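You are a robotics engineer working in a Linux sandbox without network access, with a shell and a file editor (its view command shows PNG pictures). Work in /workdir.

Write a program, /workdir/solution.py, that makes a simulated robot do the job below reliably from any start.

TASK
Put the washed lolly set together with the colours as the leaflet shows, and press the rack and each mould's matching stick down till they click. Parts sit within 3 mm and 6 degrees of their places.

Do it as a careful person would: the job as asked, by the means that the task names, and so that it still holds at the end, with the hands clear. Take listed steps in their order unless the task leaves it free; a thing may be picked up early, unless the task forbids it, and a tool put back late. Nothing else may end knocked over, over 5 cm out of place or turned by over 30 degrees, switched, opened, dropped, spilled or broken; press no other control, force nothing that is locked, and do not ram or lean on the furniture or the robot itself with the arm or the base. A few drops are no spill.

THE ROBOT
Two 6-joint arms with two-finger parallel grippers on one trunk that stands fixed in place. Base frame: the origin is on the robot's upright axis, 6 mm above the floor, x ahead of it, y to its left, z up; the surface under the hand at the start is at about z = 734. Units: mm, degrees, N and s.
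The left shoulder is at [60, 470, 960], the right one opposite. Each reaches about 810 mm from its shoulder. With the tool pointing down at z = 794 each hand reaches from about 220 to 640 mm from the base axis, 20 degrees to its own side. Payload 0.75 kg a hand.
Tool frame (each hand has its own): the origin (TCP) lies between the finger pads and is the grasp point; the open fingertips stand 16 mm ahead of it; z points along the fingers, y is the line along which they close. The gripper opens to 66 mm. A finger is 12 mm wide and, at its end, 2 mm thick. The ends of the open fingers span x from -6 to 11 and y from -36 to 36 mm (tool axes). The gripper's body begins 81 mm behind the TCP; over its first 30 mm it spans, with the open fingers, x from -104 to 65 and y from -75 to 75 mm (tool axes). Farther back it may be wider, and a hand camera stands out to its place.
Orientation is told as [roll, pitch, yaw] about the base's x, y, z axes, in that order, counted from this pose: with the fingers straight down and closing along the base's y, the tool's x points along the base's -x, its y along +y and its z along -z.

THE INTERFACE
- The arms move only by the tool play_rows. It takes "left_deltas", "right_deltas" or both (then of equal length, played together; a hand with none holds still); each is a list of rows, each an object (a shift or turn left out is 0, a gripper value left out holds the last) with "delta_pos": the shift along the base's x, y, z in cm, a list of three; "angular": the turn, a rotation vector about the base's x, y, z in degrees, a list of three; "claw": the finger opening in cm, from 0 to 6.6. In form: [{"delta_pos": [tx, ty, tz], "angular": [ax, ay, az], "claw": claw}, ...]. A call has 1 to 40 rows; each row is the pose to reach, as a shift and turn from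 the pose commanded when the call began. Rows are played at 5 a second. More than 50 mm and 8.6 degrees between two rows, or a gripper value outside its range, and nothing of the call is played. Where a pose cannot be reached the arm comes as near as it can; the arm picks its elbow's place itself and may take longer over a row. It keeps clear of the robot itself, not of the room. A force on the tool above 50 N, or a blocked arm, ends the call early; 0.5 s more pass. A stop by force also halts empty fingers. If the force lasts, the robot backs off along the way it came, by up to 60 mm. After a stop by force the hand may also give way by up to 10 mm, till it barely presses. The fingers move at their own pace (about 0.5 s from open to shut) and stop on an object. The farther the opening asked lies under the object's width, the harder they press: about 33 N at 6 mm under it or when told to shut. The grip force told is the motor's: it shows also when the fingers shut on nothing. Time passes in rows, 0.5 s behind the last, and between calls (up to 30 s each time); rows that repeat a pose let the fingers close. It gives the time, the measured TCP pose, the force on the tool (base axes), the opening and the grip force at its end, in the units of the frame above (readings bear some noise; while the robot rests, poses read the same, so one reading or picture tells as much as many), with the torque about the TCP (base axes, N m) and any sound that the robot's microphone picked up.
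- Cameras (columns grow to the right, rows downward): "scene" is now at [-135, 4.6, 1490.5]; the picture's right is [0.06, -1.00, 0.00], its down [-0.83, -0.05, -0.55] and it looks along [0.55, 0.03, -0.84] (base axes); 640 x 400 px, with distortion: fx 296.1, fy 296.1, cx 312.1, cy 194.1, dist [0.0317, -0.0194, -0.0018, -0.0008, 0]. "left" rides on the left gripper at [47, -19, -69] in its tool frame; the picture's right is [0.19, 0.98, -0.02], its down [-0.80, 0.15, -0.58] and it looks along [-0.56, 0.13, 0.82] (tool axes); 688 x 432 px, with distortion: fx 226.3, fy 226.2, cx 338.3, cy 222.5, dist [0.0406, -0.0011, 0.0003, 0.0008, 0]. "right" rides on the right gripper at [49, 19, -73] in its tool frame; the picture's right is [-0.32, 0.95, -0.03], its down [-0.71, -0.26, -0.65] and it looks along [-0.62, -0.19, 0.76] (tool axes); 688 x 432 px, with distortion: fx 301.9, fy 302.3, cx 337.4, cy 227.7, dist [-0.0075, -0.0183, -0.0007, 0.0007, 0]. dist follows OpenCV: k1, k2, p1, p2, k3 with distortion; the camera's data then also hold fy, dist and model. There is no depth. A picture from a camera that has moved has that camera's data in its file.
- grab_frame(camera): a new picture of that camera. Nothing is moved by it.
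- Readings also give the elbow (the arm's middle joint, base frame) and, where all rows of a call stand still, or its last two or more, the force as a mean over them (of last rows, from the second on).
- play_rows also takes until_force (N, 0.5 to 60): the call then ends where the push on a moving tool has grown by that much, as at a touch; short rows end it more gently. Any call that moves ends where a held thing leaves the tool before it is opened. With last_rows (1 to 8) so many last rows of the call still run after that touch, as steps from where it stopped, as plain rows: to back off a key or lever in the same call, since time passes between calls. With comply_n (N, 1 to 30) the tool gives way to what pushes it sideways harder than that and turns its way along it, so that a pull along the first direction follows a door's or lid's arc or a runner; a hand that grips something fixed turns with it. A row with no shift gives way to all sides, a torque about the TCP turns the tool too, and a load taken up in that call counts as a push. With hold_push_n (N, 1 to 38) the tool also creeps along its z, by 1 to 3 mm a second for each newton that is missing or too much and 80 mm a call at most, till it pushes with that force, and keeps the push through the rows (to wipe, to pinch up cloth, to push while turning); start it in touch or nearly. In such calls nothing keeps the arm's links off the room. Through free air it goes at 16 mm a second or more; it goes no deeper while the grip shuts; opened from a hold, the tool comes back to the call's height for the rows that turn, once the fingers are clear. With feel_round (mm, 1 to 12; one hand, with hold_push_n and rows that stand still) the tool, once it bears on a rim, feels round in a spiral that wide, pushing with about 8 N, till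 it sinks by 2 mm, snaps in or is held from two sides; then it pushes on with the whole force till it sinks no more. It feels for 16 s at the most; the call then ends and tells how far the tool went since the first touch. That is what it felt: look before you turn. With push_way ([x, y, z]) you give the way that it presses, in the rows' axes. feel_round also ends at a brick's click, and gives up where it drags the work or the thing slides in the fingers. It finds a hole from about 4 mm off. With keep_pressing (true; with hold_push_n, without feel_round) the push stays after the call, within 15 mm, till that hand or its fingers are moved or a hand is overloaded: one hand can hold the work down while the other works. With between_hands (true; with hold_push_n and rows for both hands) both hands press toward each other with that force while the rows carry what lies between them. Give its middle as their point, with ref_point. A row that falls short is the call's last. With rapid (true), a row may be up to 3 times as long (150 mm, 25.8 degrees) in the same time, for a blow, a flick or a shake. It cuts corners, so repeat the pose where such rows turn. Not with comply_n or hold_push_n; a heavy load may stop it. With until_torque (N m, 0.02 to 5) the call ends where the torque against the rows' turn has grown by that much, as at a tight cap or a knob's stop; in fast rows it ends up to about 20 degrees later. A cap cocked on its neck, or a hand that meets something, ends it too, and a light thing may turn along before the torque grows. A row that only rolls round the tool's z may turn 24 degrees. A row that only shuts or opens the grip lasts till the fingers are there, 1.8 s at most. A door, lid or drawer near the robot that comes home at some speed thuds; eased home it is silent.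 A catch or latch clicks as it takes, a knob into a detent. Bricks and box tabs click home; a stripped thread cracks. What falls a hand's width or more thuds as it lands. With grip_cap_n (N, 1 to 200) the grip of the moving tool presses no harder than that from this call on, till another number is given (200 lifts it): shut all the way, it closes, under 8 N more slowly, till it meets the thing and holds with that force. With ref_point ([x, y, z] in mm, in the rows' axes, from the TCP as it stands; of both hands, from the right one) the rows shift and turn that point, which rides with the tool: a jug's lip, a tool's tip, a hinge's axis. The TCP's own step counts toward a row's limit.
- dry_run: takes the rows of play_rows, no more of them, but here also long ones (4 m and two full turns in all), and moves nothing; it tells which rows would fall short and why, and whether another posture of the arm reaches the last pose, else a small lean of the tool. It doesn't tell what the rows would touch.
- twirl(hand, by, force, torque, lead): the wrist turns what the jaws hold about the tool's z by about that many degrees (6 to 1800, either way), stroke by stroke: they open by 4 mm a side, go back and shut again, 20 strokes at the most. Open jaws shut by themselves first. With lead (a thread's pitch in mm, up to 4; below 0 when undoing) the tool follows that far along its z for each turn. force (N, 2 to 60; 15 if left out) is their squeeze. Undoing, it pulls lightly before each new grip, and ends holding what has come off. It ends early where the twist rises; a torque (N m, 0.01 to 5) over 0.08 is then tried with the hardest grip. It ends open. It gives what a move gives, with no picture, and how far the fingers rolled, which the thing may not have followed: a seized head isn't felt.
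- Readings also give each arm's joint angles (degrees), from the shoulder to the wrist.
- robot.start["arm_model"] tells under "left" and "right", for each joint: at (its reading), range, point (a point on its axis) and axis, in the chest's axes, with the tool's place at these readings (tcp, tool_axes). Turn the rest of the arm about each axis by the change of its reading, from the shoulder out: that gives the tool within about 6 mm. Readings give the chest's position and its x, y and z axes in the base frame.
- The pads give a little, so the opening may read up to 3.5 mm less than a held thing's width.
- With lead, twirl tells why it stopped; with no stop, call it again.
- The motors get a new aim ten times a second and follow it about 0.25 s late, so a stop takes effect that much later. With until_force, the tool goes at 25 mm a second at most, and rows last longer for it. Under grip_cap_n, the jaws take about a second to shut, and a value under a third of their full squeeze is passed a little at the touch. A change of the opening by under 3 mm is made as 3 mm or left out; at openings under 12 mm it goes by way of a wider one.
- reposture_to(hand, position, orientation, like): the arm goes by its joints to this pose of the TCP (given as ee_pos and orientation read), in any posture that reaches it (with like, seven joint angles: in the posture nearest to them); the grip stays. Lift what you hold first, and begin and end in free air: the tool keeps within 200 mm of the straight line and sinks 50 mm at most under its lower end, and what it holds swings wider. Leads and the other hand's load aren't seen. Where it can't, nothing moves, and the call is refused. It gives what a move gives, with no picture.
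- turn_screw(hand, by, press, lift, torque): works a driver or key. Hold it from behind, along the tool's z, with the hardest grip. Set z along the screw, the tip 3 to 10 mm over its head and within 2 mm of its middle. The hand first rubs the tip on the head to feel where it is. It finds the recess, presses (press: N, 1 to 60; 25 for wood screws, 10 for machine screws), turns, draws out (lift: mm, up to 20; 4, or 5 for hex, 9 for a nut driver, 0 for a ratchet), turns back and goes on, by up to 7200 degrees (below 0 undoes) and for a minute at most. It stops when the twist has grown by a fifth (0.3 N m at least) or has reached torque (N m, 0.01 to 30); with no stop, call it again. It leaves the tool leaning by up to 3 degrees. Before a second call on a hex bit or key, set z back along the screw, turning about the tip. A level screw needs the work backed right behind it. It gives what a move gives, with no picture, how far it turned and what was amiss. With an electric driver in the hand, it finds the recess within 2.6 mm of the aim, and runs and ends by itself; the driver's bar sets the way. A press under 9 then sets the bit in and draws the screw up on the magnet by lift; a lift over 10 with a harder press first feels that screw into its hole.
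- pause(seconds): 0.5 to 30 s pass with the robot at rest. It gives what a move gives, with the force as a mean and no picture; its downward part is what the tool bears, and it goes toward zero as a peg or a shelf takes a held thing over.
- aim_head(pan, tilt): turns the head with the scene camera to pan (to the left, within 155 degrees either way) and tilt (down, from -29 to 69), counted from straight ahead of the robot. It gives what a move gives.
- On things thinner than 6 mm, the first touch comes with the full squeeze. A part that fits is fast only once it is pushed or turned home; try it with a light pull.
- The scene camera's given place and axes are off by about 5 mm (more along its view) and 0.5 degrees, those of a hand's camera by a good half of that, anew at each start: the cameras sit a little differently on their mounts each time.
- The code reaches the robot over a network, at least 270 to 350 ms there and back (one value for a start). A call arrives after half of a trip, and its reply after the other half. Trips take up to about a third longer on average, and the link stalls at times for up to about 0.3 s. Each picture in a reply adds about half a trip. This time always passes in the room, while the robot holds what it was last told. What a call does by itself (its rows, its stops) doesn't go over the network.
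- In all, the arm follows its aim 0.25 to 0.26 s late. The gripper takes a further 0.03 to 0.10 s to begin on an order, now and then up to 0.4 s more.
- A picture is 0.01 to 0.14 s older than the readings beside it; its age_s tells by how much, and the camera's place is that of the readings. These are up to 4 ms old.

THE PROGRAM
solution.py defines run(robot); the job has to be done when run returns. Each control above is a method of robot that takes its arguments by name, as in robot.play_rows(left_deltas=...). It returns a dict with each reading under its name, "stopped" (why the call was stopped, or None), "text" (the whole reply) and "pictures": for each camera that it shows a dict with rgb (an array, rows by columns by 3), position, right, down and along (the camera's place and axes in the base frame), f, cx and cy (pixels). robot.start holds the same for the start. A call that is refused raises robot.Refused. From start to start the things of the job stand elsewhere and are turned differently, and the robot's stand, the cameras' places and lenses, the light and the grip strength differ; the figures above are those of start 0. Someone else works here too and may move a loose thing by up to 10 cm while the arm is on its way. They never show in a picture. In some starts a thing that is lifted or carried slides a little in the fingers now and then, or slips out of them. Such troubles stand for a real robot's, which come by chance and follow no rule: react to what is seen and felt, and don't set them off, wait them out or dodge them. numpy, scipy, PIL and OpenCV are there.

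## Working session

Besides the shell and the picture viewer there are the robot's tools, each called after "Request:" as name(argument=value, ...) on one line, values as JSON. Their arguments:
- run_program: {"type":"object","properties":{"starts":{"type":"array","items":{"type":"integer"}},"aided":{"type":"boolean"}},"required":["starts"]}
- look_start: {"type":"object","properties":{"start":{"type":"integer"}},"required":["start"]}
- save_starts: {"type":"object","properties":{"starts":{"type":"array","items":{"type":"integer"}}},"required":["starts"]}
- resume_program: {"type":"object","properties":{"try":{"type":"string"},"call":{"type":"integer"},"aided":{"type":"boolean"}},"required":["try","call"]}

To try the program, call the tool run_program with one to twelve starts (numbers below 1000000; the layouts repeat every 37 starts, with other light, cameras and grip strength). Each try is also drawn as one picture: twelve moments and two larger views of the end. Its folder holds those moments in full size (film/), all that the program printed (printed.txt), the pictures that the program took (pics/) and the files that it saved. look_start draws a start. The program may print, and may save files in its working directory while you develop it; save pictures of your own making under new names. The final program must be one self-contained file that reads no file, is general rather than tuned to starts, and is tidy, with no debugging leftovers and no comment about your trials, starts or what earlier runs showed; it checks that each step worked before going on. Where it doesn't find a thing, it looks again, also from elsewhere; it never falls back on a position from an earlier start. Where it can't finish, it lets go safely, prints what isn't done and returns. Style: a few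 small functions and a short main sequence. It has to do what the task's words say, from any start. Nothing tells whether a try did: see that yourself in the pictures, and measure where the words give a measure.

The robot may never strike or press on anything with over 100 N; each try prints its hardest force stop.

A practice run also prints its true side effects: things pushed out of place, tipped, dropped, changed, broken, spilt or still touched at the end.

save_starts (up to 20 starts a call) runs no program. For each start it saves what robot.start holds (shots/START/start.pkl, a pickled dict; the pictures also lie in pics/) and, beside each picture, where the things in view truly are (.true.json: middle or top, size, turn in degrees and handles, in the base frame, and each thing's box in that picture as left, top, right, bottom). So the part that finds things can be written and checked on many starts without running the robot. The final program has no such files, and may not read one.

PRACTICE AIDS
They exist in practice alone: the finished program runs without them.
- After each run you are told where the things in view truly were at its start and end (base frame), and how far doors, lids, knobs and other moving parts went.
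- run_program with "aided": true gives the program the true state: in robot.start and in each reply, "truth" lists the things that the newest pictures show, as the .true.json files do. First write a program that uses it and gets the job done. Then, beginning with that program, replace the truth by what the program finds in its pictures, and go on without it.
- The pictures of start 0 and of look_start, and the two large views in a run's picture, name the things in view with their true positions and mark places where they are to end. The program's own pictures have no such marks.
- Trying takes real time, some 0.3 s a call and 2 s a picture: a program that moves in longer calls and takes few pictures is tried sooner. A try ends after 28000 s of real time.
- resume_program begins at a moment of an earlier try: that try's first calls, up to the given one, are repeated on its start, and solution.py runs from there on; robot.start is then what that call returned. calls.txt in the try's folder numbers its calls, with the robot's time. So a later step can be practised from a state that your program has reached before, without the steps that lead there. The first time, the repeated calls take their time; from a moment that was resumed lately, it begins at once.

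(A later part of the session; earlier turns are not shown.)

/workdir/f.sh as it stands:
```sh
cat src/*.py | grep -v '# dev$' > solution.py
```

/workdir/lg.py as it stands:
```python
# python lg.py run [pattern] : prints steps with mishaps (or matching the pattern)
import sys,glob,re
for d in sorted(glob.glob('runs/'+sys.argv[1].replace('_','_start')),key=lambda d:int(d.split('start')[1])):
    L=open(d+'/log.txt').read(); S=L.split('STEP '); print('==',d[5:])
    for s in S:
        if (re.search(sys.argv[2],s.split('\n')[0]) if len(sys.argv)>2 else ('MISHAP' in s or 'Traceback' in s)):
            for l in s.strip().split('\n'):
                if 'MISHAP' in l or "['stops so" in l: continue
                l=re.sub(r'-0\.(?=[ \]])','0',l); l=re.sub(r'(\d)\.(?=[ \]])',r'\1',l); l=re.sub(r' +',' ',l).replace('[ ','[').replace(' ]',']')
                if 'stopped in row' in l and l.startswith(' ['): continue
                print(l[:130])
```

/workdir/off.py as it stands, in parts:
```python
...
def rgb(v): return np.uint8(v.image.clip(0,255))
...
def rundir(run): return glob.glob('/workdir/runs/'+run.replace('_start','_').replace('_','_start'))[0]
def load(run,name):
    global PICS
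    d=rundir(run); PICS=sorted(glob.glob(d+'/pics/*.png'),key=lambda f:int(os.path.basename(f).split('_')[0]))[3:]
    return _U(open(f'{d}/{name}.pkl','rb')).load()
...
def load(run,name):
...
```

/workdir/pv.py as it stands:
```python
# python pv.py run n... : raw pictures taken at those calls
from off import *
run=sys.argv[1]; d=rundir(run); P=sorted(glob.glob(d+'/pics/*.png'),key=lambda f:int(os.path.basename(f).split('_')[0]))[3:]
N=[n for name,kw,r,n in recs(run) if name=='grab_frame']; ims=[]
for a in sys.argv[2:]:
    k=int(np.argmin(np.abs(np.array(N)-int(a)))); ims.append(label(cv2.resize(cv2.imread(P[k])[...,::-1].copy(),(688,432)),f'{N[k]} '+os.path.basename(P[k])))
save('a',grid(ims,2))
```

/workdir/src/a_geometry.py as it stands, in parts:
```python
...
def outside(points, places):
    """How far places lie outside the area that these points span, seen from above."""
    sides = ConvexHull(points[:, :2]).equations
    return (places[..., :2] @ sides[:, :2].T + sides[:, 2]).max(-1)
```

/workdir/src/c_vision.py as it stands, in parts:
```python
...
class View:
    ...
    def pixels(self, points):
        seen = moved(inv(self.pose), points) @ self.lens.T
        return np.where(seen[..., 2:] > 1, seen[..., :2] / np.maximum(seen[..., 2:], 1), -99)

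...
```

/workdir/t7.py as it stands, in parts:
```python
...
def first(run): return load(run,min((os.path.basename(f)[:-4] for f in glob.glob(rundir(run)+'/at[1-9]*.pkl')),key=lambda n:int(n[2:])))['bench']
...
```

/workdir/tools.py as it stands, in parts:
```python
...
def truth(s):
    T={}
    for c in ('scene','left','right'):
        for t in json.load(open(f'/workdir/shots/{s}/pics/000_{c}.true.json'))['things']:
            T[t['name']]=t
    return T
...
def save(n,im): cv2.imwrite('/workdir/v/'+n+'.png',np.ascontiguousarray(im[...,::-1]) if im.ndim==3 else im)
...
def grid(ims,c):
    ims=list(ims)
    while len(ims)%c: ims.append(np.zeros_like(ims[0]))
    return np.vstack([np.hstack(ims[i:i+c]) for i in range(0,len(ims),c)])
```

Request:
run_program(starts=[2010,2005,2012,2013,2014,2015,2016,2017,2018,2020])

```text
start 2010: the program ran to its end; ended at 1519 s after 718 calls; force stops 0; side effects: none; picture: runs/037_start2010/film.png
truly, at the start (base frame, mm): lolly stand middle [552.0, 136.0, 768.0], turned -102.0 degrees; purple lolly mould middle [366.0, 403.0, 767.0], turned 137.0 degrees; yellow lolly mould middle [426.0, 359.0, 767.0], turned 132.0 degrees; red lolly mould middle [628.0, 340.0, 767.0], turned -171.0 degrees; blue lolly mould middle [455.0, 278.0, 767.0], turned 22.0 degrees; orange lolly mould middle [345.0, 308.0, 767.0], turned 126.0 degrees; green lolly mould middle [604.0, 279.0, 767.0], turned -12.0 degrees; lolly rack middle [367.0, 124.0, 746.0], turned 100.0 degrees; purple lolly stick middle [332.0, -53.0, 753.0], turned -56.0 degrees; yellow lolly stick middle [401.0, -28.0, 753.0], turned 153.0 degrees; red lolly stick middle [676.0, -142.0, 753.0], turned 159.0 degrees; blue lolly stick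 middle [539.0, -11.0, 753.0], turned -100.0 degrees; orange lolly stick middle [578.0, -172.0, 753.0], turned -52.0 degrees; green lolly stick middle [635.0, -60.0, 753.0], turned -49.0 degrees; spinner bowl middle [536.0, -612.0, 776.0], turned -90.0 degrees; pump collar middle [435.0, 433.0, 749.0], turned 102.0 degrees
truly, at the end (base frame, mm): lolly stand middle [364.0, 83.0, 768.0], turned -88.0 degrees; purple lolly mould middle [333.0, 141.0, 775.0], turned 92.0 degrees; yellow lolly mould middle [335.0, 82.0, 775.0], turned 92.0 degrees; red lolly mould middle [336.0, 24.0, 775.0], turned 92.0 degrees; blue lolly mould middle [392.0, 141.0, 775.0], turned -88.0 degrees; orange lolly mould middle [392.0, 85.0, 775.0], turned -88.0 degrees; green lolly mould middle [395.0, 27.0, 775.0], turned -88.0 degrees; lolly rack middle [364.0, 83.0, 805.0], turned 92.0 degrees; purple lolly stick middle [333.0, 140.0, 802.0], turned 92.0 degrees; yellow lolly stick middle [335.0, 82.0, 802.0], turned 92.0 degrees; red lolly stick middle [336.0, 23.0, 802.0], turned 92.0 degrees; blue lolly stick middle [392.0, 141.0, 802.0], turned 92.0 degrees; orange lolly stick middle [392.0, 84.0, 802.0], turned 92.0 degrees; green lolly stick middle [395.0, 26.0, 802.0], turned 91.0 degrees; green pump head middle [339.0, 551.0, 744.0], turned -24.0 degrees; pump collar middle [435.0, 433.0, 749.0], turned 102.0 degrees
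MB 350 real 1923 cpu 236 mishaps 16 The lolly set is put together.

start 2005: the program ran to its end; ended at 1273 s after 587 calls; force stops 0; side effects: none; picture: runs/037_start2005/film.png
truly, at the start (base frame, mm): lolly stand middle [531.0, -95.0, 782.0], turned -106.0 degrees; green lolly mould middle [463.0, 180.0, 781.0], turned -97.0 degrees; purple lolly mould middle [348.0, 197.0, 781.0], turned 11.0 degrees; red lolly mould middle [524.0, 100.0, 781.0], turned -46.0 degrees; orange lolly mould middle [627.0, 68.0, 781.0], turned -38.0 degrees; yellow lolly mould middle [657.0, 142.0, 781.0], turned 66.0 degrees; blue lolly mould middle [376.0, 140.0, 781.0], turned 128.0 degrees; lolly rack middle [352.0, -54.0, 760.0], turned -102.0 degrees; green lolly stick middle [527.0, -332.0, 767.0], turned 164.0 degrees; purple lolly stick middle [447.0, -240.0, 767.0], turned 74.0 degrees; red lolly stick middle [480.0, -299.0, 794.0], turned -141.0 degrees; orange lolly stick middle [253.0, -345.0, 767.0], turned -169.0 degrees; yellow lolly stick middle [314.0, -194.0, 767.0], turned 77.0 degrees; blue lolly stick middle [652.0, -275.0, 767.0], turned 60.0 degrees; stick block middle [401.0, -326.0, 762.0], turned -99.0 degrees; pump collar middle [433.0, 265.0, 763.0], turned 90.0 degrees
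truly, at the end (base frame, mm): lolly stand middle [354.0, -20.0, 782.0], turned -107.0 degrees; green lolly mould middle [342.0, 45.0, 789.0], turned -105.0 degrees; purple lolly mould middle [326.0, -11.0, 789.0], turned 73.0 degrees; red lolly mould middle [309.0, -67.0, 789.0], turned -108.0 degrees; orange lolly mould middle [399.0, 28.0, 789.0], turned -106.0 degrees; yellow lolly mould middle [381.0, -28.0, 789.0], turned -108.0 degrees; blue lolly mould middle [364.0, -84.0, 789.0], turned -109.0 degrees; lolly rack middle [354.0, -20.0, 818.0], turned -107.0 degrees; green lolly stick middle [342.0, 45.0, 816.0], turned 73.0 degrees; purple lolly stick middle [326.0, -11.0, 816.0], turned -107.0 degrees; red lolly stick middle [309.0, -67.0, 816.0], turned -107.0 degrees; orange lolly stick middle [399.0, 27.0, 816.0], turned -106.0 degrees; yellow lolly stick middle [381.0, -28.0, 815.0], turned 73.0 degrees; blue lolly stick middle [364.0, -84.0, 816.0], turned -107.0 degrees; crank grip middle [414.0, -517.0, 762.0], turned 101.0 degrees; drive plate middle [275.0, -582.0, 772.0], turned -125.0 degrees
MB 353 real 1732 cpu 213 mishaps 0 The lolly set is put together.

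start 2012: the program ran to its end; ended at 1416 s after 638 calls; force stops 0; side effects: none; picture: runs/037_start2012/film.png
truly, at the start (base frame, mm): lolly stand middle [597.0, -67.0, 770.0], turned -92.0 degrees; purple lolly mould middle [359.0, 104.0, 770.0], turned 13.0 degrees; yellow lolly mould middle [584.0, 192.0, 770.0], turned 174.0 degrees; orange lolly mould middle [484.0, 256.0, 770.0], turned -23.0 degrees; green lolly mould middle [680.0, 188.0, 770.0], turned -69.0 degrees; blue lolly mould middle [414.0, 174.0, 770.0], turned 112.0 degrees; red lolly mould middle [542.0, 120.0, 770.0], turned -159.0 degrees; lolly rack middle [430.0, -60.0, 748.0], turned -104.0 degrees; purple lolly stick middle [412.0, -307.0, 783.0], turned -22.0 degrees; yellow lolly stick middle [477.0, 98.0, 755.0], turned -5.0 degrees; orange lolly stick middle [354.0, -184.0, 754.0], turned -168.0 degrees; green lolly stick middle [328.0, -329.0, 755.0], turned -48.0 degrees; blue lolly stick middle [668.0, -227.0, 755.0], turned -72.0 degrees; red lolly stick middle [663.0, -324.0, 755.0], turned 155.0 degrees; green pump head middle [371.0, 311.0, 745.0], turned -108.0 degrees; stick block middle [493.0, -280.0, 750.0], turned -99.0 degrees
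truly, at the end (base frame, mm): lolly stand middle [383.0, -24.0, 770.0], turned -94.0 degrees; purple lolly mould middle [358.0, 38.0, 778.0], turned -94.0 degrees; yellow lolly mould middle [353.0, -21.0, 778.0], turned 86.0 degrees; orange lolly mould middle [348.0, -82.0, 778.0], turned -94.0 degrees; green lolly mould middle [416.0, 33.0, 778.0], turned 87.0 degrees; blue lolly mould middle [412.0, -26.0, 778.0], turned -93.0 degrees; red lolly mould middle [410.0, -88.0, 778.0], turned 86.0 degrees; lolly rack middle [383.0, -24.0, 808.0], turned -94.0 degrees; purple lolly stick middle [358.0, 38.0, 805.0], turned -93.0 degrees; yellow lolly stick middle [353.0, -21.0, 806.0], turned 87.0 degrees; orange lolly stick middle [348.0, -81.0, 805.0], turned 86.0 degrees; green lolly stick middle [417.0, 34.0, 806.0], turned -94.0 degrees; blue lolly stick middle [412.0, -26.0, 806.0], turned -94.0 degrees; red lolly stick middle [410.0, -87.0, 805.0], turned 86.0 degrees; pump collar middle [452.0, 405.0, 750.0], turned 86.0 degrees; drip grid middle [405.0, 555.0, 745.0], turned -75.0 degrees
MB 356 real 1816 cpu 217 mishaps 0 The lolly set is put together.

start 2013: the program ran to its end; ended at 1303 s after 585 calls; force stops 0; side effects: none; picture: runs/037_start2013/film.png
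truly, at the start (base frame, mm): lolly stand middle [585.0, 37.0, 783.0], turned 108.0 degrees; purple lolly mould middle [652.0, 341.0, 783.0], turned 124.0 degrees; yellow lolly mould middle [582.0, 231.0, 783.0], turned -143.0 degrees; red lolly mould middle [528.0, 186.0, 783.0], turned -84.0 degrees; blue lolly mould middle [570.0, 301.0, 783.0], turned 72.0 degrees; orange lolly mould middle [428.0, 315.0, 783.0], turned -141.0 degrees; green lolly mould middle [386.0, 222.0, 783.0], turned 145.0 degrees; lolly rack middle [376.0, 19.0, 762.0], turned -102.0 degrees; purple lolly stick middle [614.0, -131.0, 769.0], turned -83.0 degrees; yellow lolly stick middle [530.0, -113.0, 769.0], turned 68.0 degrees; red lolly stick middle [636.0, -208.0, 769.0], turned 176.0 degrees; blue lolly stick middle [488.0, -285.0, 769.0], turned -54.0 degrees; orange lolly stick middle [326.0, -238.0, 769.0], turned -124.0 degrees; green lolly stick middle [346.0, -159.0, 769.0], turned -168.0 degrees; stick block middle [474.0, -197.0, 764.0], turned -87.0 degrees; green pump head middle [282.0, 424.0, 760.0], turned -100.0 degrees
truly, at the end (base frame, mm): lolly stand middle [368.0, 20.0, 783.0], turned 92.0 degrees; purple lolly mould middle [337.0, 76.0, 791.0], turned 93.0 degrees; yellow lolly mould middle [339.0, 18.0, 791.0], turned -88.0 degrees; red lolly mould middle [341.0, -39.0, 791.0], turned -88.0 degrees; blue lolly mould middle [394.0, 77.0, 791.0], turned 93.0 degrees; orange lolly mould middle [397.0, 21.0, 791.0], turned -88.0 degrees; green lolly mould middle [399.0, -37.0, 791.0], turned -87.0 degrees; lolly rack middle [368.0, 20.0, 819.0], turned -88.0 degrees; purple lolly stick middle [337.0, 75.0, 817.0], turned -87.0 degrees; yellow lolly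 stick middle [339.0, 18.0, 817.0], turned 92.0 degrees; red lolly stick middle [341.0, -40.0, 816.0], turned 91.0 degrees; blue lolly stick middle [394.0, 77.0, 817.0], turned 91.0 degrees; orange lolly stick middle [397.0, 20.0, 817.0], turned 92.0 degrees; green lolly stick middle [399.0, -36.0, 816.0], turned 92.0 degrees; pump collar middle [363.0, 486.0, 765.0], turned 75.0 degrees; green pump head middle [282.0, 424.0, 760.0], turned -100.0 degrees
MB 353 real 1707 cpu 204 mishaps 0 The lolly set is put together.

start 2014: the program ran to its end; ended at 1330 s after 619 calls; force stops 0; side effects: none; picture: runs/037_start2014/film.png
truly, at the start (base frame, mm): lolly stand middle [544.0, -43.0, 765.0], turned -101.0 degrees; yellow lolly mould middle [704.0, 246.0, 764.0], turned 164.0 degrees; green lolly mould middle [564.0, 230.0, 764.0], turned 138.0 degrees; red lolly mould middle [541.0, 114.0, 764.0], turned 63.0 degrees; purple lolly mould middle [373.0, 226.0, 764.0], turned 52.0 degrees; orange lolly mould middle [607.0, 100.0, 764.0], turned -127.0 degrees; blue lolly mould middle [655.0, 170.0, 764.0], turned 128.0 degrees; lolly rack middle [384.0, 50.0, 743.0], turned 87.0 degrees; yellow lolly stick middle [379.0, -122.0, 750.0], turned -118.0 degrees; green lolly stick middle [484.0, -329.0, 777.0], turned -20.0 degrees; red lolly stick middle [544.0, -205.0, 750.0], turned -164.0 degrees; purple lolly stick middle [283.0, -235.0, 750.0], turned -18.0 degrees; orange lolly stick middle [608.0, -281.0, 750.0], turned -173.0 degrees; blue lolly stick middle [549.0, -309.0, 750.0], turned 151.0 degrees; drip grid middle [409.0, 613.0, 740.0], turned -97.0 degrees; stick block middle [422.0, -273.0, 745.0], turned -104.0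 degrees
truly, at the end (base frame, mm): lolly stand middle [353.0, 1.0, 765.0], turned -102.0 degrees; yellow lolly mould middle [337.0, 65.0, 772.0], turned 78.0 degrees; green lolly mould middle [325.0, 6.0, 772.0], turned -102.0 degrees; red lolly mould middle [311.0, -51.0, 772.0], turned 80.0 degrees; purple lolly mould middle [395.0, 51.0, 772.0], turned -102.0 degrees; orange lolly mould middle [382.0, -5.0, 772.0], turned -102.0 degrees; blue lolly mould middle [369.0, -63.0, 772.0], turned 78.0 degrees; lolly rack middle [353.0, 1.0, 802.0], turned 78.0 degrees; yellow lolly stick middle [337.0, 66.0, 799.0], turned 79.0 degrees; green lolly stick middle [325.0, 6.0, 799.0], turned 77.0 degrees; red lolly stick middle [312.0, -50.0, 799.0], turned -102.0 degrees; purple lolly stick middle [395.0, 51.0, 799.0], turned -102.0 degrees; orange lolly stick middle [382.0, -4.0, 799.0], turned 78.0 degrees; blue lolly stick middle [369.0, -63.0, 799.0], turned -103.0 degrees; crank grip middle [389.0, -448.0, 744.0], turned 48.0 degrees; green pump head middle [357.0, 430.0, 741.0], turned -132.0 degrees
MB 351 real 1721 cpu 201 mishaps 0 The lolly set is put together.

start 2015: the program ran to its end; ended at 1201 s after 573 calls; force stops 0; side effects: none; picture: runs/037_start2015/film.png
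truly, at the start (base frame, mm): lolly stand middle [535.0, 21.0, 777.0], turned -82.0 degrees; purple lolly mould middle [487.0, 252.0, 776.0], turned 82.0 degrees; yellow lolly mould middle [554.0, 188.0, 776.0], turned 66.0 degrees; orange lolly mould middle [323.0, 302.0, 776.0], turned 38.0 degrees; green lolly mould middle [391.0, 316.0, 776.0], turned -15.0 degrees; blue lolly mould middle [354.0, 233.0, 776.0], turned 91.0 degrees; red lolly mould middle [609.0, 227.0, 776.0], turned 128.0 degrees; lolly rack middle [354.0, 61.0, 755.0], turned -84.0 degrees; purple lolly stick middle [549.0, -117.0, 762.0], turned 69.0 degrees; yellow lolly stick middle [419.0, -126.0, 762.0], turned -61.0 degrees; orange lolly stick middle [532.0, -291.0, 762.0], turned -115.0 degrees; green lolly stick middle [347.0, -258.0, 762.0], turned -11.0 degrees; blue lolly stick middle [332.0, -172.0, 762.0], turned -32.0 degrees; red lolly stick middle [658.0, -220.0, 762.0], turned -96.0 degrees; stick block middle [477.0, -209.0, 757.0], turned -86.0 degrees; crank grip middle [468.0, -377.0, 756.0], turned 99.0 degrees
truly, at the end (base frame, mm): lolly stand middle [354.0, 43.0, 777.0], turned -88.0 degrees; purple lolly mould middle [322.0, 99.0, 784.0], turned -88.0 degrees; yellow lolly mould middle [324.0, 42.0, 784.0], turned 91.0 degrees; orange lolly mould middle [326.0, -15.0, 784.0], turned 91.0 degrees; green lolly mould middle [381.0, 102.0, 784.0], turned 92.0 degrees; blue lolly mould middle [383.0, 43.0, 784.0], turned -91.0 degrees; red lolly mould middle [383.0, -14.0, 784.0], turned 92.0 degrees; lolly rack middle [354.0, 43.0, 813.0], turned -88.0 degrees; purple lolly stick middle [322.0, 99.0, 810.0], turned 91.0 degrees; yellow lolly stick middle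 [324.0, 41.0, 811.0], turned 93.0 degrees; orange lolly stick middle [326.0, -15.0, 811.0], turned -89.0 degrees; green lolly stick middle [381.0, 102.0, 811.0], turned -88.0 degrees; blue lolly stick middle [382.0, 42.0, 811.0], turned -90.0 degrees; red lolly stick middle [383.0, -13.0, 810.0], turned -88.0 degrees; pump collar middle [369.0, 501.0, 758.0], turned 116.0 degrees; green pump head middle [299.0, 383.0, 753.0], turned -18.0 degrees
MB 350 real 1750 cpu 253 mishaps 0 The lolly set is put together.

start 2016: the program ran to its end; ended at 1339 s after 575 calls; force stops 0; side effects: none; picture: runs/037_start2016/film.png
truly, at the start (base frame, mm): lolly stand middle [570.0, -13.0, 785.0], turned -96.0 degrees; yellow lolly mould middle [476.0, 216.0, 784.0], turned -124.0 degrees; green lolly mould middle [620.0, 144.0, 784.0], turned -4.0 degrees; red lolly mould middle [576.0, 212.0, 784.0], turned 14.0 degrees; purple lolly mould middle [688.0, 195.0, 784.0], turned 104.0 degrees; orange lolly mould middle [402.0, 337.0, 784.0], turned 129.0 degrees; blue lolly mould middle [496.0, 314.0, 784.0], turned -33.0 degrees; lolly rack middle [406.0, 67.0, 762.0], turned -103.0 degrees; yellow lolly stick middle [594.0, -218.0, 769.0], turned 44.0 degrees; green lolly stick middle [469.0, -118.0, 769.0], turned -96.0 degrees; red lolly stick middle [446.0, -262.0, 792.0], turned -74.0 degrees; purple lolly stick middle [324.0, -106.0, 769.0], turned -21.0 degrees; orange lolly stick middle [293.0, -200.0, 769.0], turned -45.0 degrees; blue lolly stick middle [565.0, -267.0, 769.0], turned 114.0 degrees; stick block middle [437.0, -200.0, 764.0], turned -101.0 degrees; crank grip middle [392.0, -383.0, 762.0], turned 68.0 degrees
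truly, at the end (base frame, mm): lolly stand middle [456.0, -4.0, 785.0], turned -92.0 degrees; yellow lolly mould middle [428.0, 60.0, 792.0], turned 88.0 degrees; green lolly mould middle [426.0, -3.0, 792.0], turned -91.0 degrees; red lolly mould middle [422.0, -63.0, 792.0], turned -93.0 degrees; purple lolly mould middle [488.0, 57.0, 792.0], turned 89.0 degrees; orange lolly mould middle [487.0, -6.0, 792.0], turned -92.0 degrees; blue lolly mould middle [484.0, -67.0, 792.0], turned -90.0 degrees; lolly rack middle [456.0, -4.0, 823.0], turned -92.0 degrees; yellow lolly stick middle [428.0, 60.0, 820.0], turned 87.0 degrees; green lolly stick middle [426.0, -3.0, 820.0], turned 87.0 degrees; red lolly stick middle [422.0, -63.0, 820.0], turned -93.0 degrees; purple lolly stick middle [488.0, 57.0, 820.0], turned -93.0 degrees; orange lolly stick middle [487.0, -6.0, 820.0], turned -92.0 degrees; blue lolly stick middle [484.0, -67.0, 820.0], turned 88.0 degrees; drive plate middle [309.0, -456.0, 776.0], turned -160.0 degrees; crank grip middle [392.0, -383.0, 762.0], turned 68.0 degrees
MB 352 real 1647 cpu 236 mishaps 1 The lolly set is put together.

start 2017: the program ran to its end; ended at 1313 s after 613 calls; force stops 0; side effects: none; picture: runs/037_start2017/film.png
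truly, at the start (base frame, mm): lolly stand middle [572.0, 37.0, 766.0], turned 86.0 degrees; purple lolly mould middle [709.0, 300.0, 765.0], turned -30.0 degrees; yellow lolly mould middle [466.0, 255.0, 766.0], turned 70.0 degrees; orange lolly mould middle [344.0, 209.0, 766.0], turned -90.0 degrees; green lolly mould middle [465.0, 9.0, 766.0], turned 66.0 degrees; blue lolly mould middle [631.0, 253.0, 766.0], turned 129.0 degrees; red lolly mould middle [373.0, 384.0, 766.0], turned -169.0 degrees; lolly rack middle [356.0, 30.0, 745.0], turned 88.0 degrees; purple lolly stick middle [305.0, -139.0, 752.0], turned 29.0 degrees; yellow lolly stick middle [283.0, -202.0, 752.0], turned -64.0 degrees; orange lolly stick middle [596.0, -214.0, 752.0], turned -31.0 degrees; green lolly stick middle [390.0, -279.0, 752.0], turned 51.0 degrees; blue lolly stick middle [527.0, -289.0, 752.0], turned 90.0 degrees; red lolly stick middle [534.0, -146.0, 752.0], turned 71.0 degrees; stick block middle [424.0, -201.0, 747.0], turned -99.0 degrees; pump collar middle [448.0, 389.0, 749.0], turned 135.0 degrees
truly, at the end (base frame, mm): lolly stand middle [349.0, 37.0, 766.0], turned 91.0 degrees; purple lolly mould middle [320.0, 91.0, 773.0], turned 91.0 degrees; yellow lolly mould middle [322.0, 36.0, 773.0], turned -88.0 degrees; orange lolly mould middle [322.0, -20.0, 773.0], turned -89.0 degrees; green lolly mould middle [375.0, 94.0, 773.0], turned -87.0 degrees; blue lolly mould middle [376.0, 37.0, 773.0], turned 91.0 degrees; red lolly mould middle [377.0, -18.0, 773.0], turned -88.0 degrees; lolly rack middle [349.0, 37.0, 801.0], turned 91.0 degrees; purple lolly stick middle [320.0, 91.0, 798.0], turned 92.0 degrees; yellow lolly stick middle [322.0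, 35.0, 798.0], turned -88.0 degrees; orange lolly stick middle [322.0, -20.0, 799.0], turned 91.0 degrees; green lolly stick middle [375.0, 94.0, 798.0], turned 91.0 degrees; blue lolly stick middle [376.0, 37.0, 799.0], turned 92.0 degrees; red lolly stick middle [377.0, -18.0, 798.0], turned -88.0 degrees; drive plate middle [287.0, -465.0, 762.0], turned -93.0 degrees; green pump head middle [405.0, 487.0, 744.0], turned -50.0 degrees
MB 352 real 1733 cpu 195 mishaps 0 The lolly set is put together.

start 2018: the program ran to its end; ended at 1154 s after 532 calls; force stops 0; side effects: none; picture: runs/037_start2018/film.png
truly, at the start (base frame, mm): lolly stand middle [531.0, 44.0, 773.0], turned -85.0 degrees; orange lolly mould middle [505.0, 235.0, 773.0], turned 102.0 degrees; blue lolly mould middle [356.0, 300.0, 773.0], turned 52.0 degrees; green lolly mould middle [285.0, 197.0, 773.0], turned 75.0 degrees; purple lolly mould middle [382.0, 228.0, 773.0], turned -128.0 degrees; yellow lolly mould middle [426.0, 313.0, 773.0], turned -173.0 degrees; red lolly mould middle [440.0, 234.0, 773.0], turned 108.0 degrees; lolly rack middle [346.0, 20.0, 752.0], turned -87.0 degrees; orange lolly stick middle [316.0, -144.0, 759.0], turned -169.0 degrees; blue lolly stick middle [441.0, -294.0, 759.0], turned -89.0 degrees; green lolly stick middle [605.0, -125.0, 759.0], turned 40.0 degrees; purple lolly stick middle [317.0, -266.0, 759.0], turned -39.0 degrees; yellow lolly stick middle [399.0, -167.0, 785.0], turned 89.0 degrees; red lolly stick middle [694.0, -241.0, 759.0], turned -30.0 degrees; pump collar middle [323.0, 355.0, 756.0], turned 101.0 degrees; stick block middle [475.0, -192.0, 754.0], turned -80.0 degrees
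truly, at the end (base frame, mm): lolly stand middle [348.0, 42.0, 773.0], turned -85.0 degrees; orange lolly mould middle [316.0, 95.0, 780.0], turned 95.0 degrees; blue lolly mould middle [320.0, 40.0, 780.0], turned -82.0 degrees; green lolly mould middle [325.0, -16.0, 780.0], turned 95.0 degrees; purple lolly mould middle [371.0, 100.0, 780.0], turned 98.0 degrees; yellow lolly mould middle [375.0, 43.0, 780.0], turned -85.0 degrees; red lolly mould middle [380.0, -10.0, 780.0], turned 95.0 degrees; lolly rack middle [348.0, 42.0, 808.0], turned -85.0 degrees; orange lolly stick middle [316.0, 95.0, 806.0], turned -86.0 degrees; blue lolly stick middle [320.0, 40.0, 806.0], turned 95.0 degrees; green lolly stick middle [325.0, -16.0, 806.0], turned 93.0 degrees; purple lolly stick middle [371.0, 101.0, 806.0], turned -86.0 degrees; yellow lolly stick middle [375.0, 43.0, 806.0], turned 95.0 degrees; red lolly stick middle [380.0, -10.0, 806.0], turned -85.0 degrees; pump collar middle [353.0, 487.0, 756.0], turned 86.0 degrees; green pump head middle [317.0, 426.0, 750.0], turned -57.0 degrees
MB 351 real 1563 cpu 166 mishaps 0 The lolly set is put together.

start 2020: the program ran to its end; ended at 1424 s after 621 calls; force stops 0; side effects: none; picture: runs/037_start2020/film.png
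truly, at the start (base frame, mm): lolly stand middle [514.0, -10.0, 775.0], turned -169.0 degrees; blue lolly mould middle [563.0, 139.0, 775.0], turned 155.0 degrees; yellow lolly mould middle [495.0, 135.0, 775.0], turned 111.0 degrees; purple lolly mould middle [334.0, 226.0, 775.0], turned -55.0 degrees; green lolly mould middle [406.0, 130.0, 775.0], turned -23.0 degrees; red lolly mould middle [642.0, 194.0, 775.0], turned -43.0 degrees; orange lolly mould middle [285.0, 169.0, 775.0], turned 105.0 degrees; lolly rack middle [320.0, -44.0, 751.0], turned 95.0 degrees; blue lolly stick middle [618.0, -256.0, 759.0], turned 11.0 degrees; yellow lolly stick middle [325.0, -337.0, 759.0], turned -26.0 degrees; purple lolly stick middle [306.0, -223.0, 760.0], turned -85.0 degrees; green lolly stick middle [513.0, -220.0, 759.0], turned -80.0 degrees; red lolly stick middle [633.0, -151.0, 757.0], turned 134.0 degrees; orange lolly stick middle [531.0, -139.0, 759.0], turned -151.0 degrees; stick block middle [464.0, -320.0, 754.0], turned -87.0 degrees; pump collar middle [409.0, 212.0, 753.0], turned 77.0 degrees
truly, at the end (base frame, mm): lolly stand middle [357.0, -12.0, 775.0], turned -91.0 degrees; blue lolly mould middle [326.0, 51.0, 784.0], turned 89.0 degrees; yellow lolly mould middle [326.0, -13.0, 784.0], turned 90.0 degrees; purple lolly mould middle [324.0, -77.0, 784.0], turned 89.0 degrees; green lolly mould middle [391.0, 50.0, 784.0], turned 89.0 degrees; red lolly mould middle [389.0, -13.0, 784.0], turned -90.0 degrees; orange lolly mould middle [387.0, -78.0, 784.0], turned -91.0 degrees; lolly rack middle [357.0, -12.0, 816.0], turned 89.0 degrees; blue lolly stick middle [326.0, 51.0, 812.0], turned -94.0 degrees; yellow lolly stick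 middle [326.0, -13.0, 812.0], turned -93.0 degrees; purple lolly stick middle [324.0, -77.0, 812.0], turned -91.0 degrees; green lolly stick middle [391.0, 50.0, 812.0], turned 90.0 degrees; red lolly stick middle [389.0, -13.0, 812.0], turned -93.0 degrees; orange lolly stick middle [387.0, -78.0, 812.0], turned -91.0 degrees; drip grid middle [323.0, 514.0, 749.0], turned -84.0 degrees; pump collar middle [374.0, 366.0, 753.0], turned 125.0 degrees
MB 348 real 1698 cpu 220 mishaps 0 The lolly set is put together.
```

```bash
cd /workdir && sh f.sh; python lg.py 037_2010 | grep -v '^ *push\|^ *see' | head -90; python lg.py 037_2016 | grep -v '^ *push'
```

```text
== 037_start2010
put_in orange stick 441 947.3
 pick orange stick right 49.8 1894 [0.4 0.1 -0.9 605.1 -152.4 778.7]
the right arm is held up
 LAG right [-5 -8.1 -17.5] 6 [13.6 7.7 -3.7] 453
 pick orange stick right 60.6 870 [0.5 -0.1 -0.8 599.8 -152 775.4]
the right arm is held up
 LAG right [-3.9 -8.4 -17.3] 5 [11.4 8.7 -5.2] 464
 pick orange stick right 53.3 1894 [0.4 0.1 -0.9 604.8 -152.5 778.7]
something is in the right hand's way
 pick orange stick right 47.0 1819 [0.2 0 -1 589.8 -169.6 766]
 LAG right [3.3 3.4 14.1] 3 [-17 -9.9 11.7] 483
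 LAG right [3.4 3 11.5] 1 [7.5 5.8 23] 484
the right arm is held up
 LAG right [-6.1 -6.9 -22.7] 6 [17.2 8.2 -4.2] 487
the right arm is held up
 LAG right [-3.8 -2.6 -9.4] 6 [0.1 0.3 -6.2] 490
put_in green stick 531 1122.9
 pick green stick right 94.6 2398 [0.3 0.5 -0.8 615.9 -82.2 755.2]
 LAG right [5.5 0.6 15.2] 3 [-15.2 -10.4 11] 537
 LAG right [4.8 0.8 12.5] 1 [-11.7 -9.4 16.6] 538
the right arm is held up
 LAG right [-9.3 -0.3 -23.6] 5 [15.5 7.9 -5.2] 541
the right arm is held up
 pick green stick right 98.8 2308 [0.3 0.5 -0.8 619.7 -78.6 758.3]
 LAG right [-6.4 -0.3 -9.2] 55 [-11.5 -7 2.6] 545
 [549 t1171.0] None ['right hand out of reach, approached as far as the arm can: row 3 (row 3: joint 2 at its end (1 is at the sho
the right arm stopped: out of reach
 pick green stick right 94.0 2410 [0.4 0.4 -0.8 623.9 -79.2 755.4]
the right arm is held up
 LAG right [-10.3 -0.5 -21.3] 6 [15.3 9.8 -5.7] 567
the right arm is held up
 LAG right [-5 -0.3 -9.2] 6 [12.8 6.4 -4.2] 570
put_in orange stick 570 1208.4
 pick orange stick right 52.3 1819 [0.2 0 -1 590.1 -171 766]
 LAG right [3.9 2.9 14.9] 3 [-16.2 -8.2 13.2] 576
the right arm is held up
 LAG right [-1.1 -2.2 -8.8] 6 [16.7 9.2 -2.8] 579
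 pick orange stick right 46.4 676 [0.2 0 -1 583 -175.9 765.3]
 LAG right [3.3 3.2 14.1] 3 [-15.7 -7.8 11.4] 585
 LAG right [4.2 3.2 11.7] 1 [-9.7 -3.7 18.5] 586
the right arm is held up
 LAG right [-5.2 -5.5 -21.1] 6 [16 9.5 -3.7] 589
the right arm is held up
 LAG right [-2.3 -2.9 -9.2] 6 [3 1.4 -5.2] 592
 pick orange stick right 48.5 1946 [0.5 -0.1 -0.8 583.1 -171.3 765.4]
the right arm is held up
 LAG right [-4.4 -3.7 -12.3] 6 [10.6 7.9 -4.8] 602
put_in orange stick 657 1388.5
 pick orange stick right 49.9 805 [0.5 -0.1 -0.8 580.4 -174.9 763.2]
the right arm is held up
 LAG right [-8.7 -5.6 -20.3] 6 [9.5 7.6 -5.2] 670
the right arm is held up
 pick orange stick right 54.5 1998 [0.7 0.1 -0.7 582.8 -170 768.9]
 LAG right [-5.2 -3.1 -11.3] 41 [5.9 4.3 -5.4] 674
 shut right orange stick 6.4 7.5 0 [0 0 -0.2 -0.1 -0.3 0.1] 683 1445.2
 LAG right [-3 -0.7 -10.1] 5 [8.6 6.4 -6.6] 684
 meet 10.3 9 [0.1 0.7 0.7]
 shut left orange stick 10.3 11.7 0 [0.2 0.2 -0.3 0 -0.2 0] 692 1464.7
 [711 t1502.2] None ['heard: snap']
 pressed True [-0.4 -1 0.9 -0.1 -0.1 -0.2] [3.2 -3.8 3.3]
SEATED orange stick [-0.1 -0.8 0.9 -0.2 -0.1 -0.3] 716 1506.9
== 037_start2016
put_in purple mould 306 733.1
 pick purple mould left 39.8 322 [0.8 0.2 -0.5 677.2 199.1 787.9]
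 see purple mould 1 0.76 [-0.5 -0.4 0 0 0 0.7] 308
 see purple mould 1 0.35 [0.1 1.9 0 0 0 -1.9] 310
the purple mould is not where it was
 search purple mould [682.9 200 777.5] 3 0.7 [0 0 1 683.2 201 748.5] 319
 pick purple mould left 43.0 130 [0.5 0.1 -0.9 675 198.7 821.9]
 see purple mould 1 0.94 [0 0.1 0 0 0 0.4] 321
 see purple mould 1 0.79 [0 -0.2 0 0 0 -0.6] 323
 shut left purple mould 45.6 47.9 0 [-2 -1 2.1 -0.6 -1.1 -0.2] 330 792.7
 see rack 2 0.97 [0.3 0.2 0 0 0 0.1] 335
 see purple mould 2 0.62 [-0.7 -1.7 4.7 0.3 0.5 0.1] 335
 down [-0.8 -0.6 2 0.1 0.1 0] [0.2 -1.3 6.8]
 see rack 2 0.95 [-1.2 0.3 0 0 0 -0.1] 343
 see purple mould 2 0.91 [2 0.2 -1.5 -0.1 0 -0.7] 343
SEATED purple mould [0.2 -0.1 0.4 0 0 -0.6] 343 814.2
```

```bash
cd /workdir && python cj.py 037_2010 443 492; python cj.py 037_2010 532 542; python pv.py 037_2010 447 482 536 584
```

```text
444 r 6 p [ 594 -162  800] q [30.2 50.5 62.9 -1.3 45.5 -5.8] trail [ 0.1  0.7  0.6 -0.2  0.4 -0.1] F [-13  -7   2] 20.1
446 r 4 p [ 605 -156  782] q [30.2 54.5 58.5 -1.  45.2 -6.1] trail [ 0.1  0.3  0.6 -0.   0.5 -0.3] F [-15  -8   7] 20.1
447 r 2 p [ 607 -155  782] q [30.1 54.7 58.4 -0.9 44.7 -6.2] trail [ 0.2  0.1  0.4  0.1  0.1 -0.4] F [-8 -3  7] 20.1
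448 r 2 p [ 606 -156  782] q [30.1 54.7 58.4 -0.7 44.8 -6.1] trail [ 0.2 -0.1 -0.6  0.3 -0.3 -0.2] F [2 2 9] 20.0
449 r 2 p [ 606 -156  782] q [30.1 54.7 58.5 -0.7 44.8 -6.1] trail [ 0.2 -0.3 -0.8  0.6 -0.5 -0.2] F [8 6 9] 20.1
450 r 2 p [ 606 -156  782] q [30.1 54.6 58.5 -0.9 44.7 -5.9] trail [ 0.3 -0.6 -0.8  0.5 -0.7 -0. ] F [14 10 14] 20.2
451 l 2 p [459 103 978] q [ 28.5  49.8  37.4  42.8 104.  104.9] trail [-0.2  0.8  0.4  0.1 -0.1 -0.2] F [-19   9  -3] 66.0
452 r 2 p [ 606 -156  782] q [30.1 54.7 58.5 -1.  44.7 -5.8] trail [ 0.3 -0.6 -0.8  0.4 -0.7  0.1] F [14 10 15] 20.2
453 r 7 p [ 579 -173  820] q [30.1 45.6 68.  -1.4 46.7 -5.7] trail [-0.3  3.3 -0.3  0.1 -0.1 -0.4] F [14  8 -4] 20.1
454 r 21 p [ 570 -163  818] q [ 35.3  46.7  66.6 -16.5  50.3 -83.3] trail [-0.2  0.6  0.6 -0.  -0.3  0.6] F [-2 -3  3] 20.1
455 r 21 p [ 566 -149  825] q [  40.4   47.9   65.4  -31.6   53.5 -155.6] trail [-0.1  0.5  0.6 -0.1 -0.4  0.5] F [-8 -7  2] 20.1
457 r 6 p [ 581 -159  790] q [  38.5   52.1   64.4  -32.1   49.2 -156.5] trail [ 0.1  0.5  0.9  0.1 -0.   0.4] F [-12  -8   3] 20.1
459 r 4 p [ 597 -158  779] q [  37.5   55.5   60.3  -32.5   48.2 -157.4] trail [ 0.2 -0.1  0.8 -0.1 -0.3  0.1] F [-14  -8   8] 19.8
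460 r 2 p [ 598 -158  778] q [  37.6   55.6   60.4  -33.    47.9 -156.9] trail [ 0.4 -0.6 -0.1 -0.9 -0.6  0.4] F [ 2  3 13] 19.3
461 r 2 p [ 598 -159  778] q [  37.5   55.5   60.5  -32.9   48.  -156.8] trail [ 0.5 -1.  -0.2 -1.  -1.1  0.5] F [ 0  1 14] 19.3
462 l 2 p [459 103 978] q [ 28.5  49.9  37.3  42.8 104.1 104.9] trail [-0.2  0.9  0.3  0.1 -0.1 -0.2] F [-18   9  -4] 66.0
463 r 2 p [ 597 -159  778] q [  37.5   55.5   60.6  -32.9   48.1 -156.8] trail [ 0.5 -1.1 -0.1 -1.  -1.   0.5] F [-3  0 16] 19.4
464 r 6 p [ 560 -159  811] q [  39.9   47.3   69.3  -32.1   50.7 -155.4] trail [-0.3  3.   0.1 -0.2 -0.7 -0. ] F [11  9 -5] 20.1
465 r 21 p [ 568 -164  818] q [ 35.2  46.1  67.9 -16.2  49.3 -77.9] trail [ 0.2  3.2  0.5 -0.4  0.4 -0.2] F [-2 -1 -4] 20.1
466 r 21 p [ 582 -165  834] q [30.5 44.9 66.5 -0.9 47.5 -6.4] trail [ 0.1  3.4  0.1 -0.   0.5 -0.4] F [ 2  1 -4] 20.1
468 r 5 p [ 593 -167  801] q [29.8 49.5 64.6 -0.9 44.6 -6.4] trail [ 0.1  0.6  0.7  0.3  0.3 -0.7] F [-13  -7   2] 20.1
470 r 4 p [ 606 -160  782] q [29.8 54.2 59.3 -0.9 44.5 -6.4] trail [ 0.2  0.5  0.1  0.   0.4 -0.3] F [-15  -9   6] 20.1
471 r 2 p [ 606 -160  782] q [29.7 54.2 59.2 -0.8 44.5 -6.3] trail [ 0.2  0.3 -1.   0.2 -0.1 -0.1] F [6 5 8] 20.0
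472 r 2 p [ 606 -160  782] q [29.7 54.2 59.5 -0.8 44.3 -6.3] trail [ 0.3  0.1 -1.   0.5 -0.5 -0. ] F [12  8 10] 20.0
473 r 2 p [ 606 -161  782] q [29.8 54.1 59.7 -1.  44.1 -6.2] trail [ 0.3 -0.2 -1.   0.4 -0.8  0.2] F [11  9 11] 20.2
474 r 2 p [ 606 -160  782] q [29.7 54.1 59.7 -0.9 44.1 -6.2] trail [ 0.4 -0.4 -1.2  0.5 -0.9  0.2] F [ 9  7 13] 20.0
475 l 2 p [459 103 978] q [ 28.5  49.9  37.3  42.8 104.1 104.9] trail [-0.2  0.9  0.3  0.1 -0.1 -0.2] F [-17   8  -4] 66.0
476 r 2 p [ 606 -161  782] q [29.7 54.  59.7 -0.9 44.1 -6.2] trail [ 0.3 -0.4 -1.1  0.5 -0.9  0.2] F [ 8  8 13] 20.0
477 r 8 p [ 584 -173  829] q [29.8 44.6 68.4 -0.9 45.6 -6.2] trail [-0.3  3.5 -0.2  0.4 -0.4 -0.8] F [14  7 -4] 20.1
478 r 6 p [ 576 -173  828] q [30.4 54.5 46.8 -1.4 72.1 -6.2] trail [-0.3  0.5  1.   0.3 -0.4 -0.3] F [-17 -11   0] 20.1
480 r 6 p [ 582 -172  793] q [30.3 58.6 45.8 -1.8 68.9 -5.2] trail [ 0.2  0.2  1.1  0.1 -0.2 -0.4] F [-10  -6   3] 20.1
481 r 2 p [ 583 -174  789] q [30.1 59.2 45.4 -1.9 68.8 -5.1] trail [ 0.1  0.6  0.8  0.1 -0.3 -0.2] F [-12  -7   2] 20.1
483 r 4 p [ 590 -171  780] q [29.9 61.3 43.1 -1.5 68.1 -5.6] trail [ 0.2 -0.4  0.2  0.   0.2 -0.3] F [-17 -10  12] 20.0
484 r 2 p [ 591 -171  779] q [29.8 61.3 43.1 -1.2 67.8 -5.6] trail [ 0.1 -1.5 -0.7  0.4  0.1 -0.4] F [ 8  6 23] 19.9
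485 l 2 p [459 103 978] q [ 28.5  49.9  37.3  42.8 104.1 104.9] trail [-0.2  0.9  0.3  0.1 -0.1 -0.2] F [-18   9  -3] 66.0
486 r 2 p [ 591 -171  779] q [29.8 61.3 43.1 -1.2 67.8 -5.6] trail [ 0.1 -1.5 -0.7  0.4  0.1 -0.4] F [ 8  5 22] 19.9
487 r 7 p [ 574 -178  816] q [30.  55.4 47.4 -1.2 72.  -5.1] trail [-0.3  3.6 -0.3  0.1 -0.1 -0.1] F [17  8 -4] 20.1
488 l 2 p [459 103 978] q [ 28.5  49.9  37.3  42.8 104.1 104.9] trail [-0.2  0.9  0.3  0.1 -0.1 -0.2] F [-17   9  -3] 66.0
489 r 2 p [ 574 -178  816] q [30.  55.4 47.4 -1.2 72.  -5.1] trail [-0.3  3.6 -0.3  0.1 -0.1 -0.1] F [16 10 -3] 20.1
490 r 7 p [ 563 -179  866] q [30.4 50.7 46.7 -1.2 78.8 -5.1] trail [-0.2  3.4  0.6  0.   0.2 -0. ] F [ 0  0 -6] 20.1
491 r 19 p [ 616 -181  816] q [ 34.5  46.2  76.1 -49.9  30.3 -18.9] trail [ 0.2  0.5  0.7 -0.1 -0.2  0.3] F [-10  -7   3] 20.1
532 r 33 p [ 352  -70 1191] q [56.7 -0.7 78.1 -8.7 55.5 82.3] trail [-0.1 -0.1  1.8  0.3 -0.6 -0.6] F [-7 -8 -8] 36.0
533 r 32 p [ 602 -118  807] q [ 27.2  52.9  61.5  30.9  39.9 145.9] trail [ 0.1  0.5  1.   0.2 -0.6 -0.6] F [-14  -6   2] 36.0
535 r 5 p [ 610 -100  779] q [ 28.5  59.5  53.6  28.8  40.6 149. ] trail [-0.2  0.5  1.  -0.  -0.8 -0.3] F [-16  -9   3] 36.0
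537 r 4 p [622 -86 774] q [ 29.   64.   46.2  28.5  41.3 150.4] trail [-0.5 -0.7  1.1  0.7 -1.1 -0.6] F [-15 -10  11] 36.0
538 r 2 p [622 -86 773] q [ 29.   64.1  46.2  28.6  41.4 150.9] trail [-0.7 -1.7  0.1  0.8 -1.1 -0.1] F [-12  -9  17] 35.8
539 l 2 p [334  25 900] q [ 56.9  37.6  64.2   4.2  78.7 -30.1] trail [ 0.1  2.8  0.9 -0.3 -0.3 -0. ] F [-1  3 -6] 20.3
540 r 2 p [622 -86 773] q [ 29.   64.1  46.   28.5  41.5 151. ] trail [-0.7 -1.7 -0.   0.8 -0.9  0.1] F [-11 -10  16] 35.9
541 r 6 p [ 595 -116  799] q [ 27.7  53.1  62.2  30.4  39.7 146.6] trail [ 0.1  3.4 -0.2 -0.3 -0.1 -0.1] F [16  8 -5] 36.0
542 l 2 p [334  25 900] q [ 56.9  37.6  64.2   4.2  78.7 -30.1] trail [ 0.1  2.8  0.9 -0.3 -0.3 -0. ] F [-1  2 -6] 20.3
```

View /workdir/v/a.png

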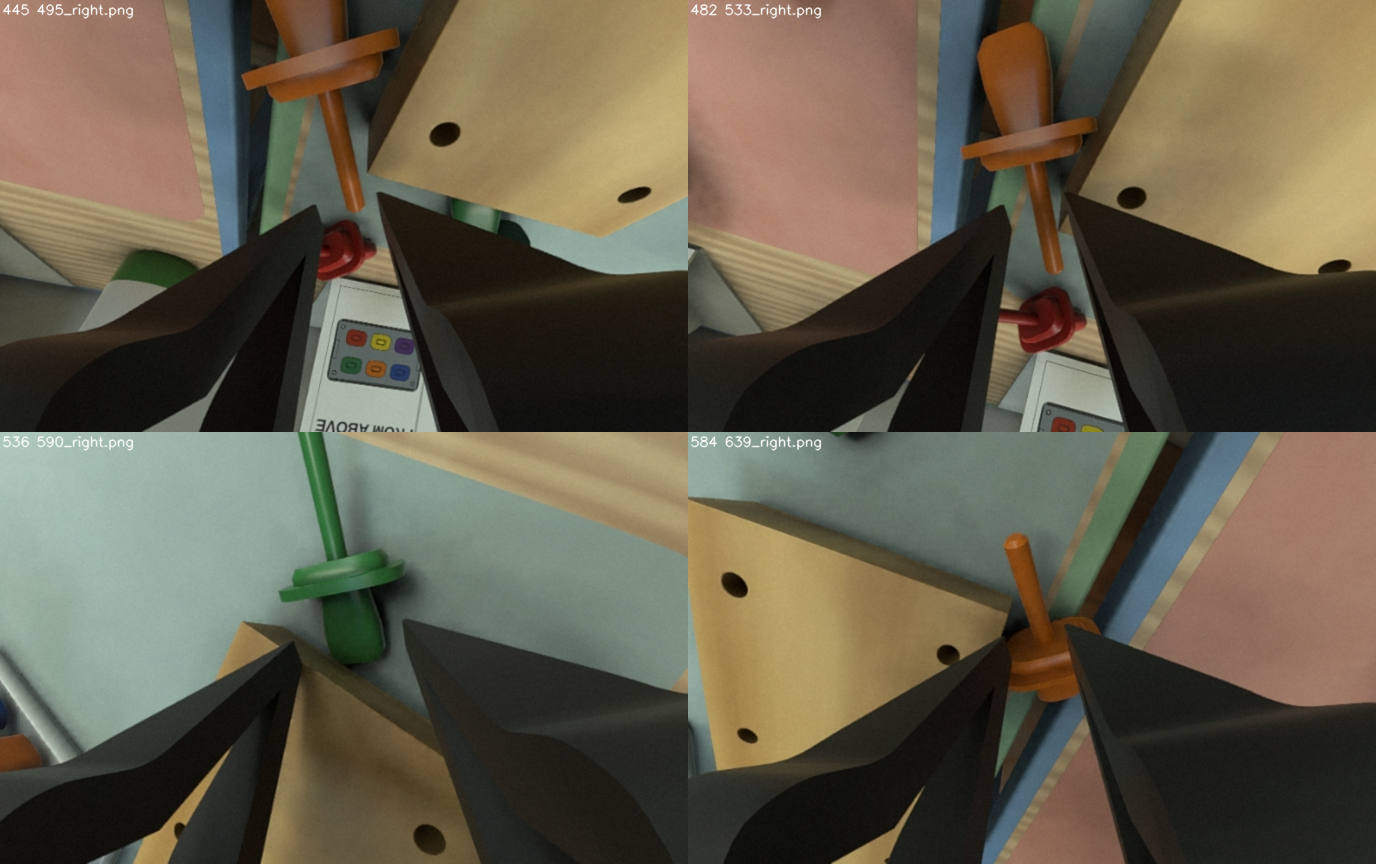

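```bash
cd /workdir && cat sv.py; ls runs/037_start2010 | grep 'see\(445\|482\|536\|584\)'; cat > t17.py <<'E'
from t7 import *
run='037_2010'; b=first(run); ims=[]
top=b.block[b.block[:,2]>b.block[:,2].max()-.1]; print(b.scale,b.table,top[:,2].max(),cv2.minAreaRect(np.float32(top[:,:2])))
rim=top[outside(top,top)>-.5]
for n in (445,482,536,584):
    f=glob.glob(rundir(run)+f'/see{n}*.pkl')[0]; d=load(run,os.path.basename(f)[:-4]); v=d['views'][-1]; im=rgb(v).copy()
    for u in v.pixels(rim): cv2.circle(im,tuple(u.round().astype(int)),2,(0,255,255),-1)
    ims.append(cv2.resize(im,(516,324)))
save('a',grid(ims,2))
for s in range(37):
    t=truth(s)
    if s==12: print(t if not isinstance(t,dict) else t.get('stick block'))
E
python t17.py | cut -c1-1500
```

```text
# python sv.py run name...   shows the fits of see*.pkl
from off import *
run=sys.argv[1]; ims=[]; size=int(os.environ.get('S',330))
for n in sys.argv[2:]:
    for f in sorted(glob.glob(rundir(run)+f'/see{n}*.pkl') if not n.isdigit() else glob.glob(rundir(run)+f'/see{n}[a-z]*.pkl')):
        d=load(run,os.path.basename(f)[:-4])
        for v in d['views']: ims.append(label(draw(v,d['shape'],d[os.environ.get('P','pose')],size,int(os.environ.get('PAD',60))),os.path.basename(f)[3:-4]+' '+os.path.basename(v.file)))
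save('a',grid(ims,min(len(ims),1330//size)))
see445stick.pkl
see482stick.pkl
see536stick.pkl
see584stick.pkl
0.9715546300772764 733.3584319003546 762.5585076210523 ((497.1643371582031, -101.07765197753906), (198.31094360351562, 115.7287826538086), 3.988377332687378)
None
```

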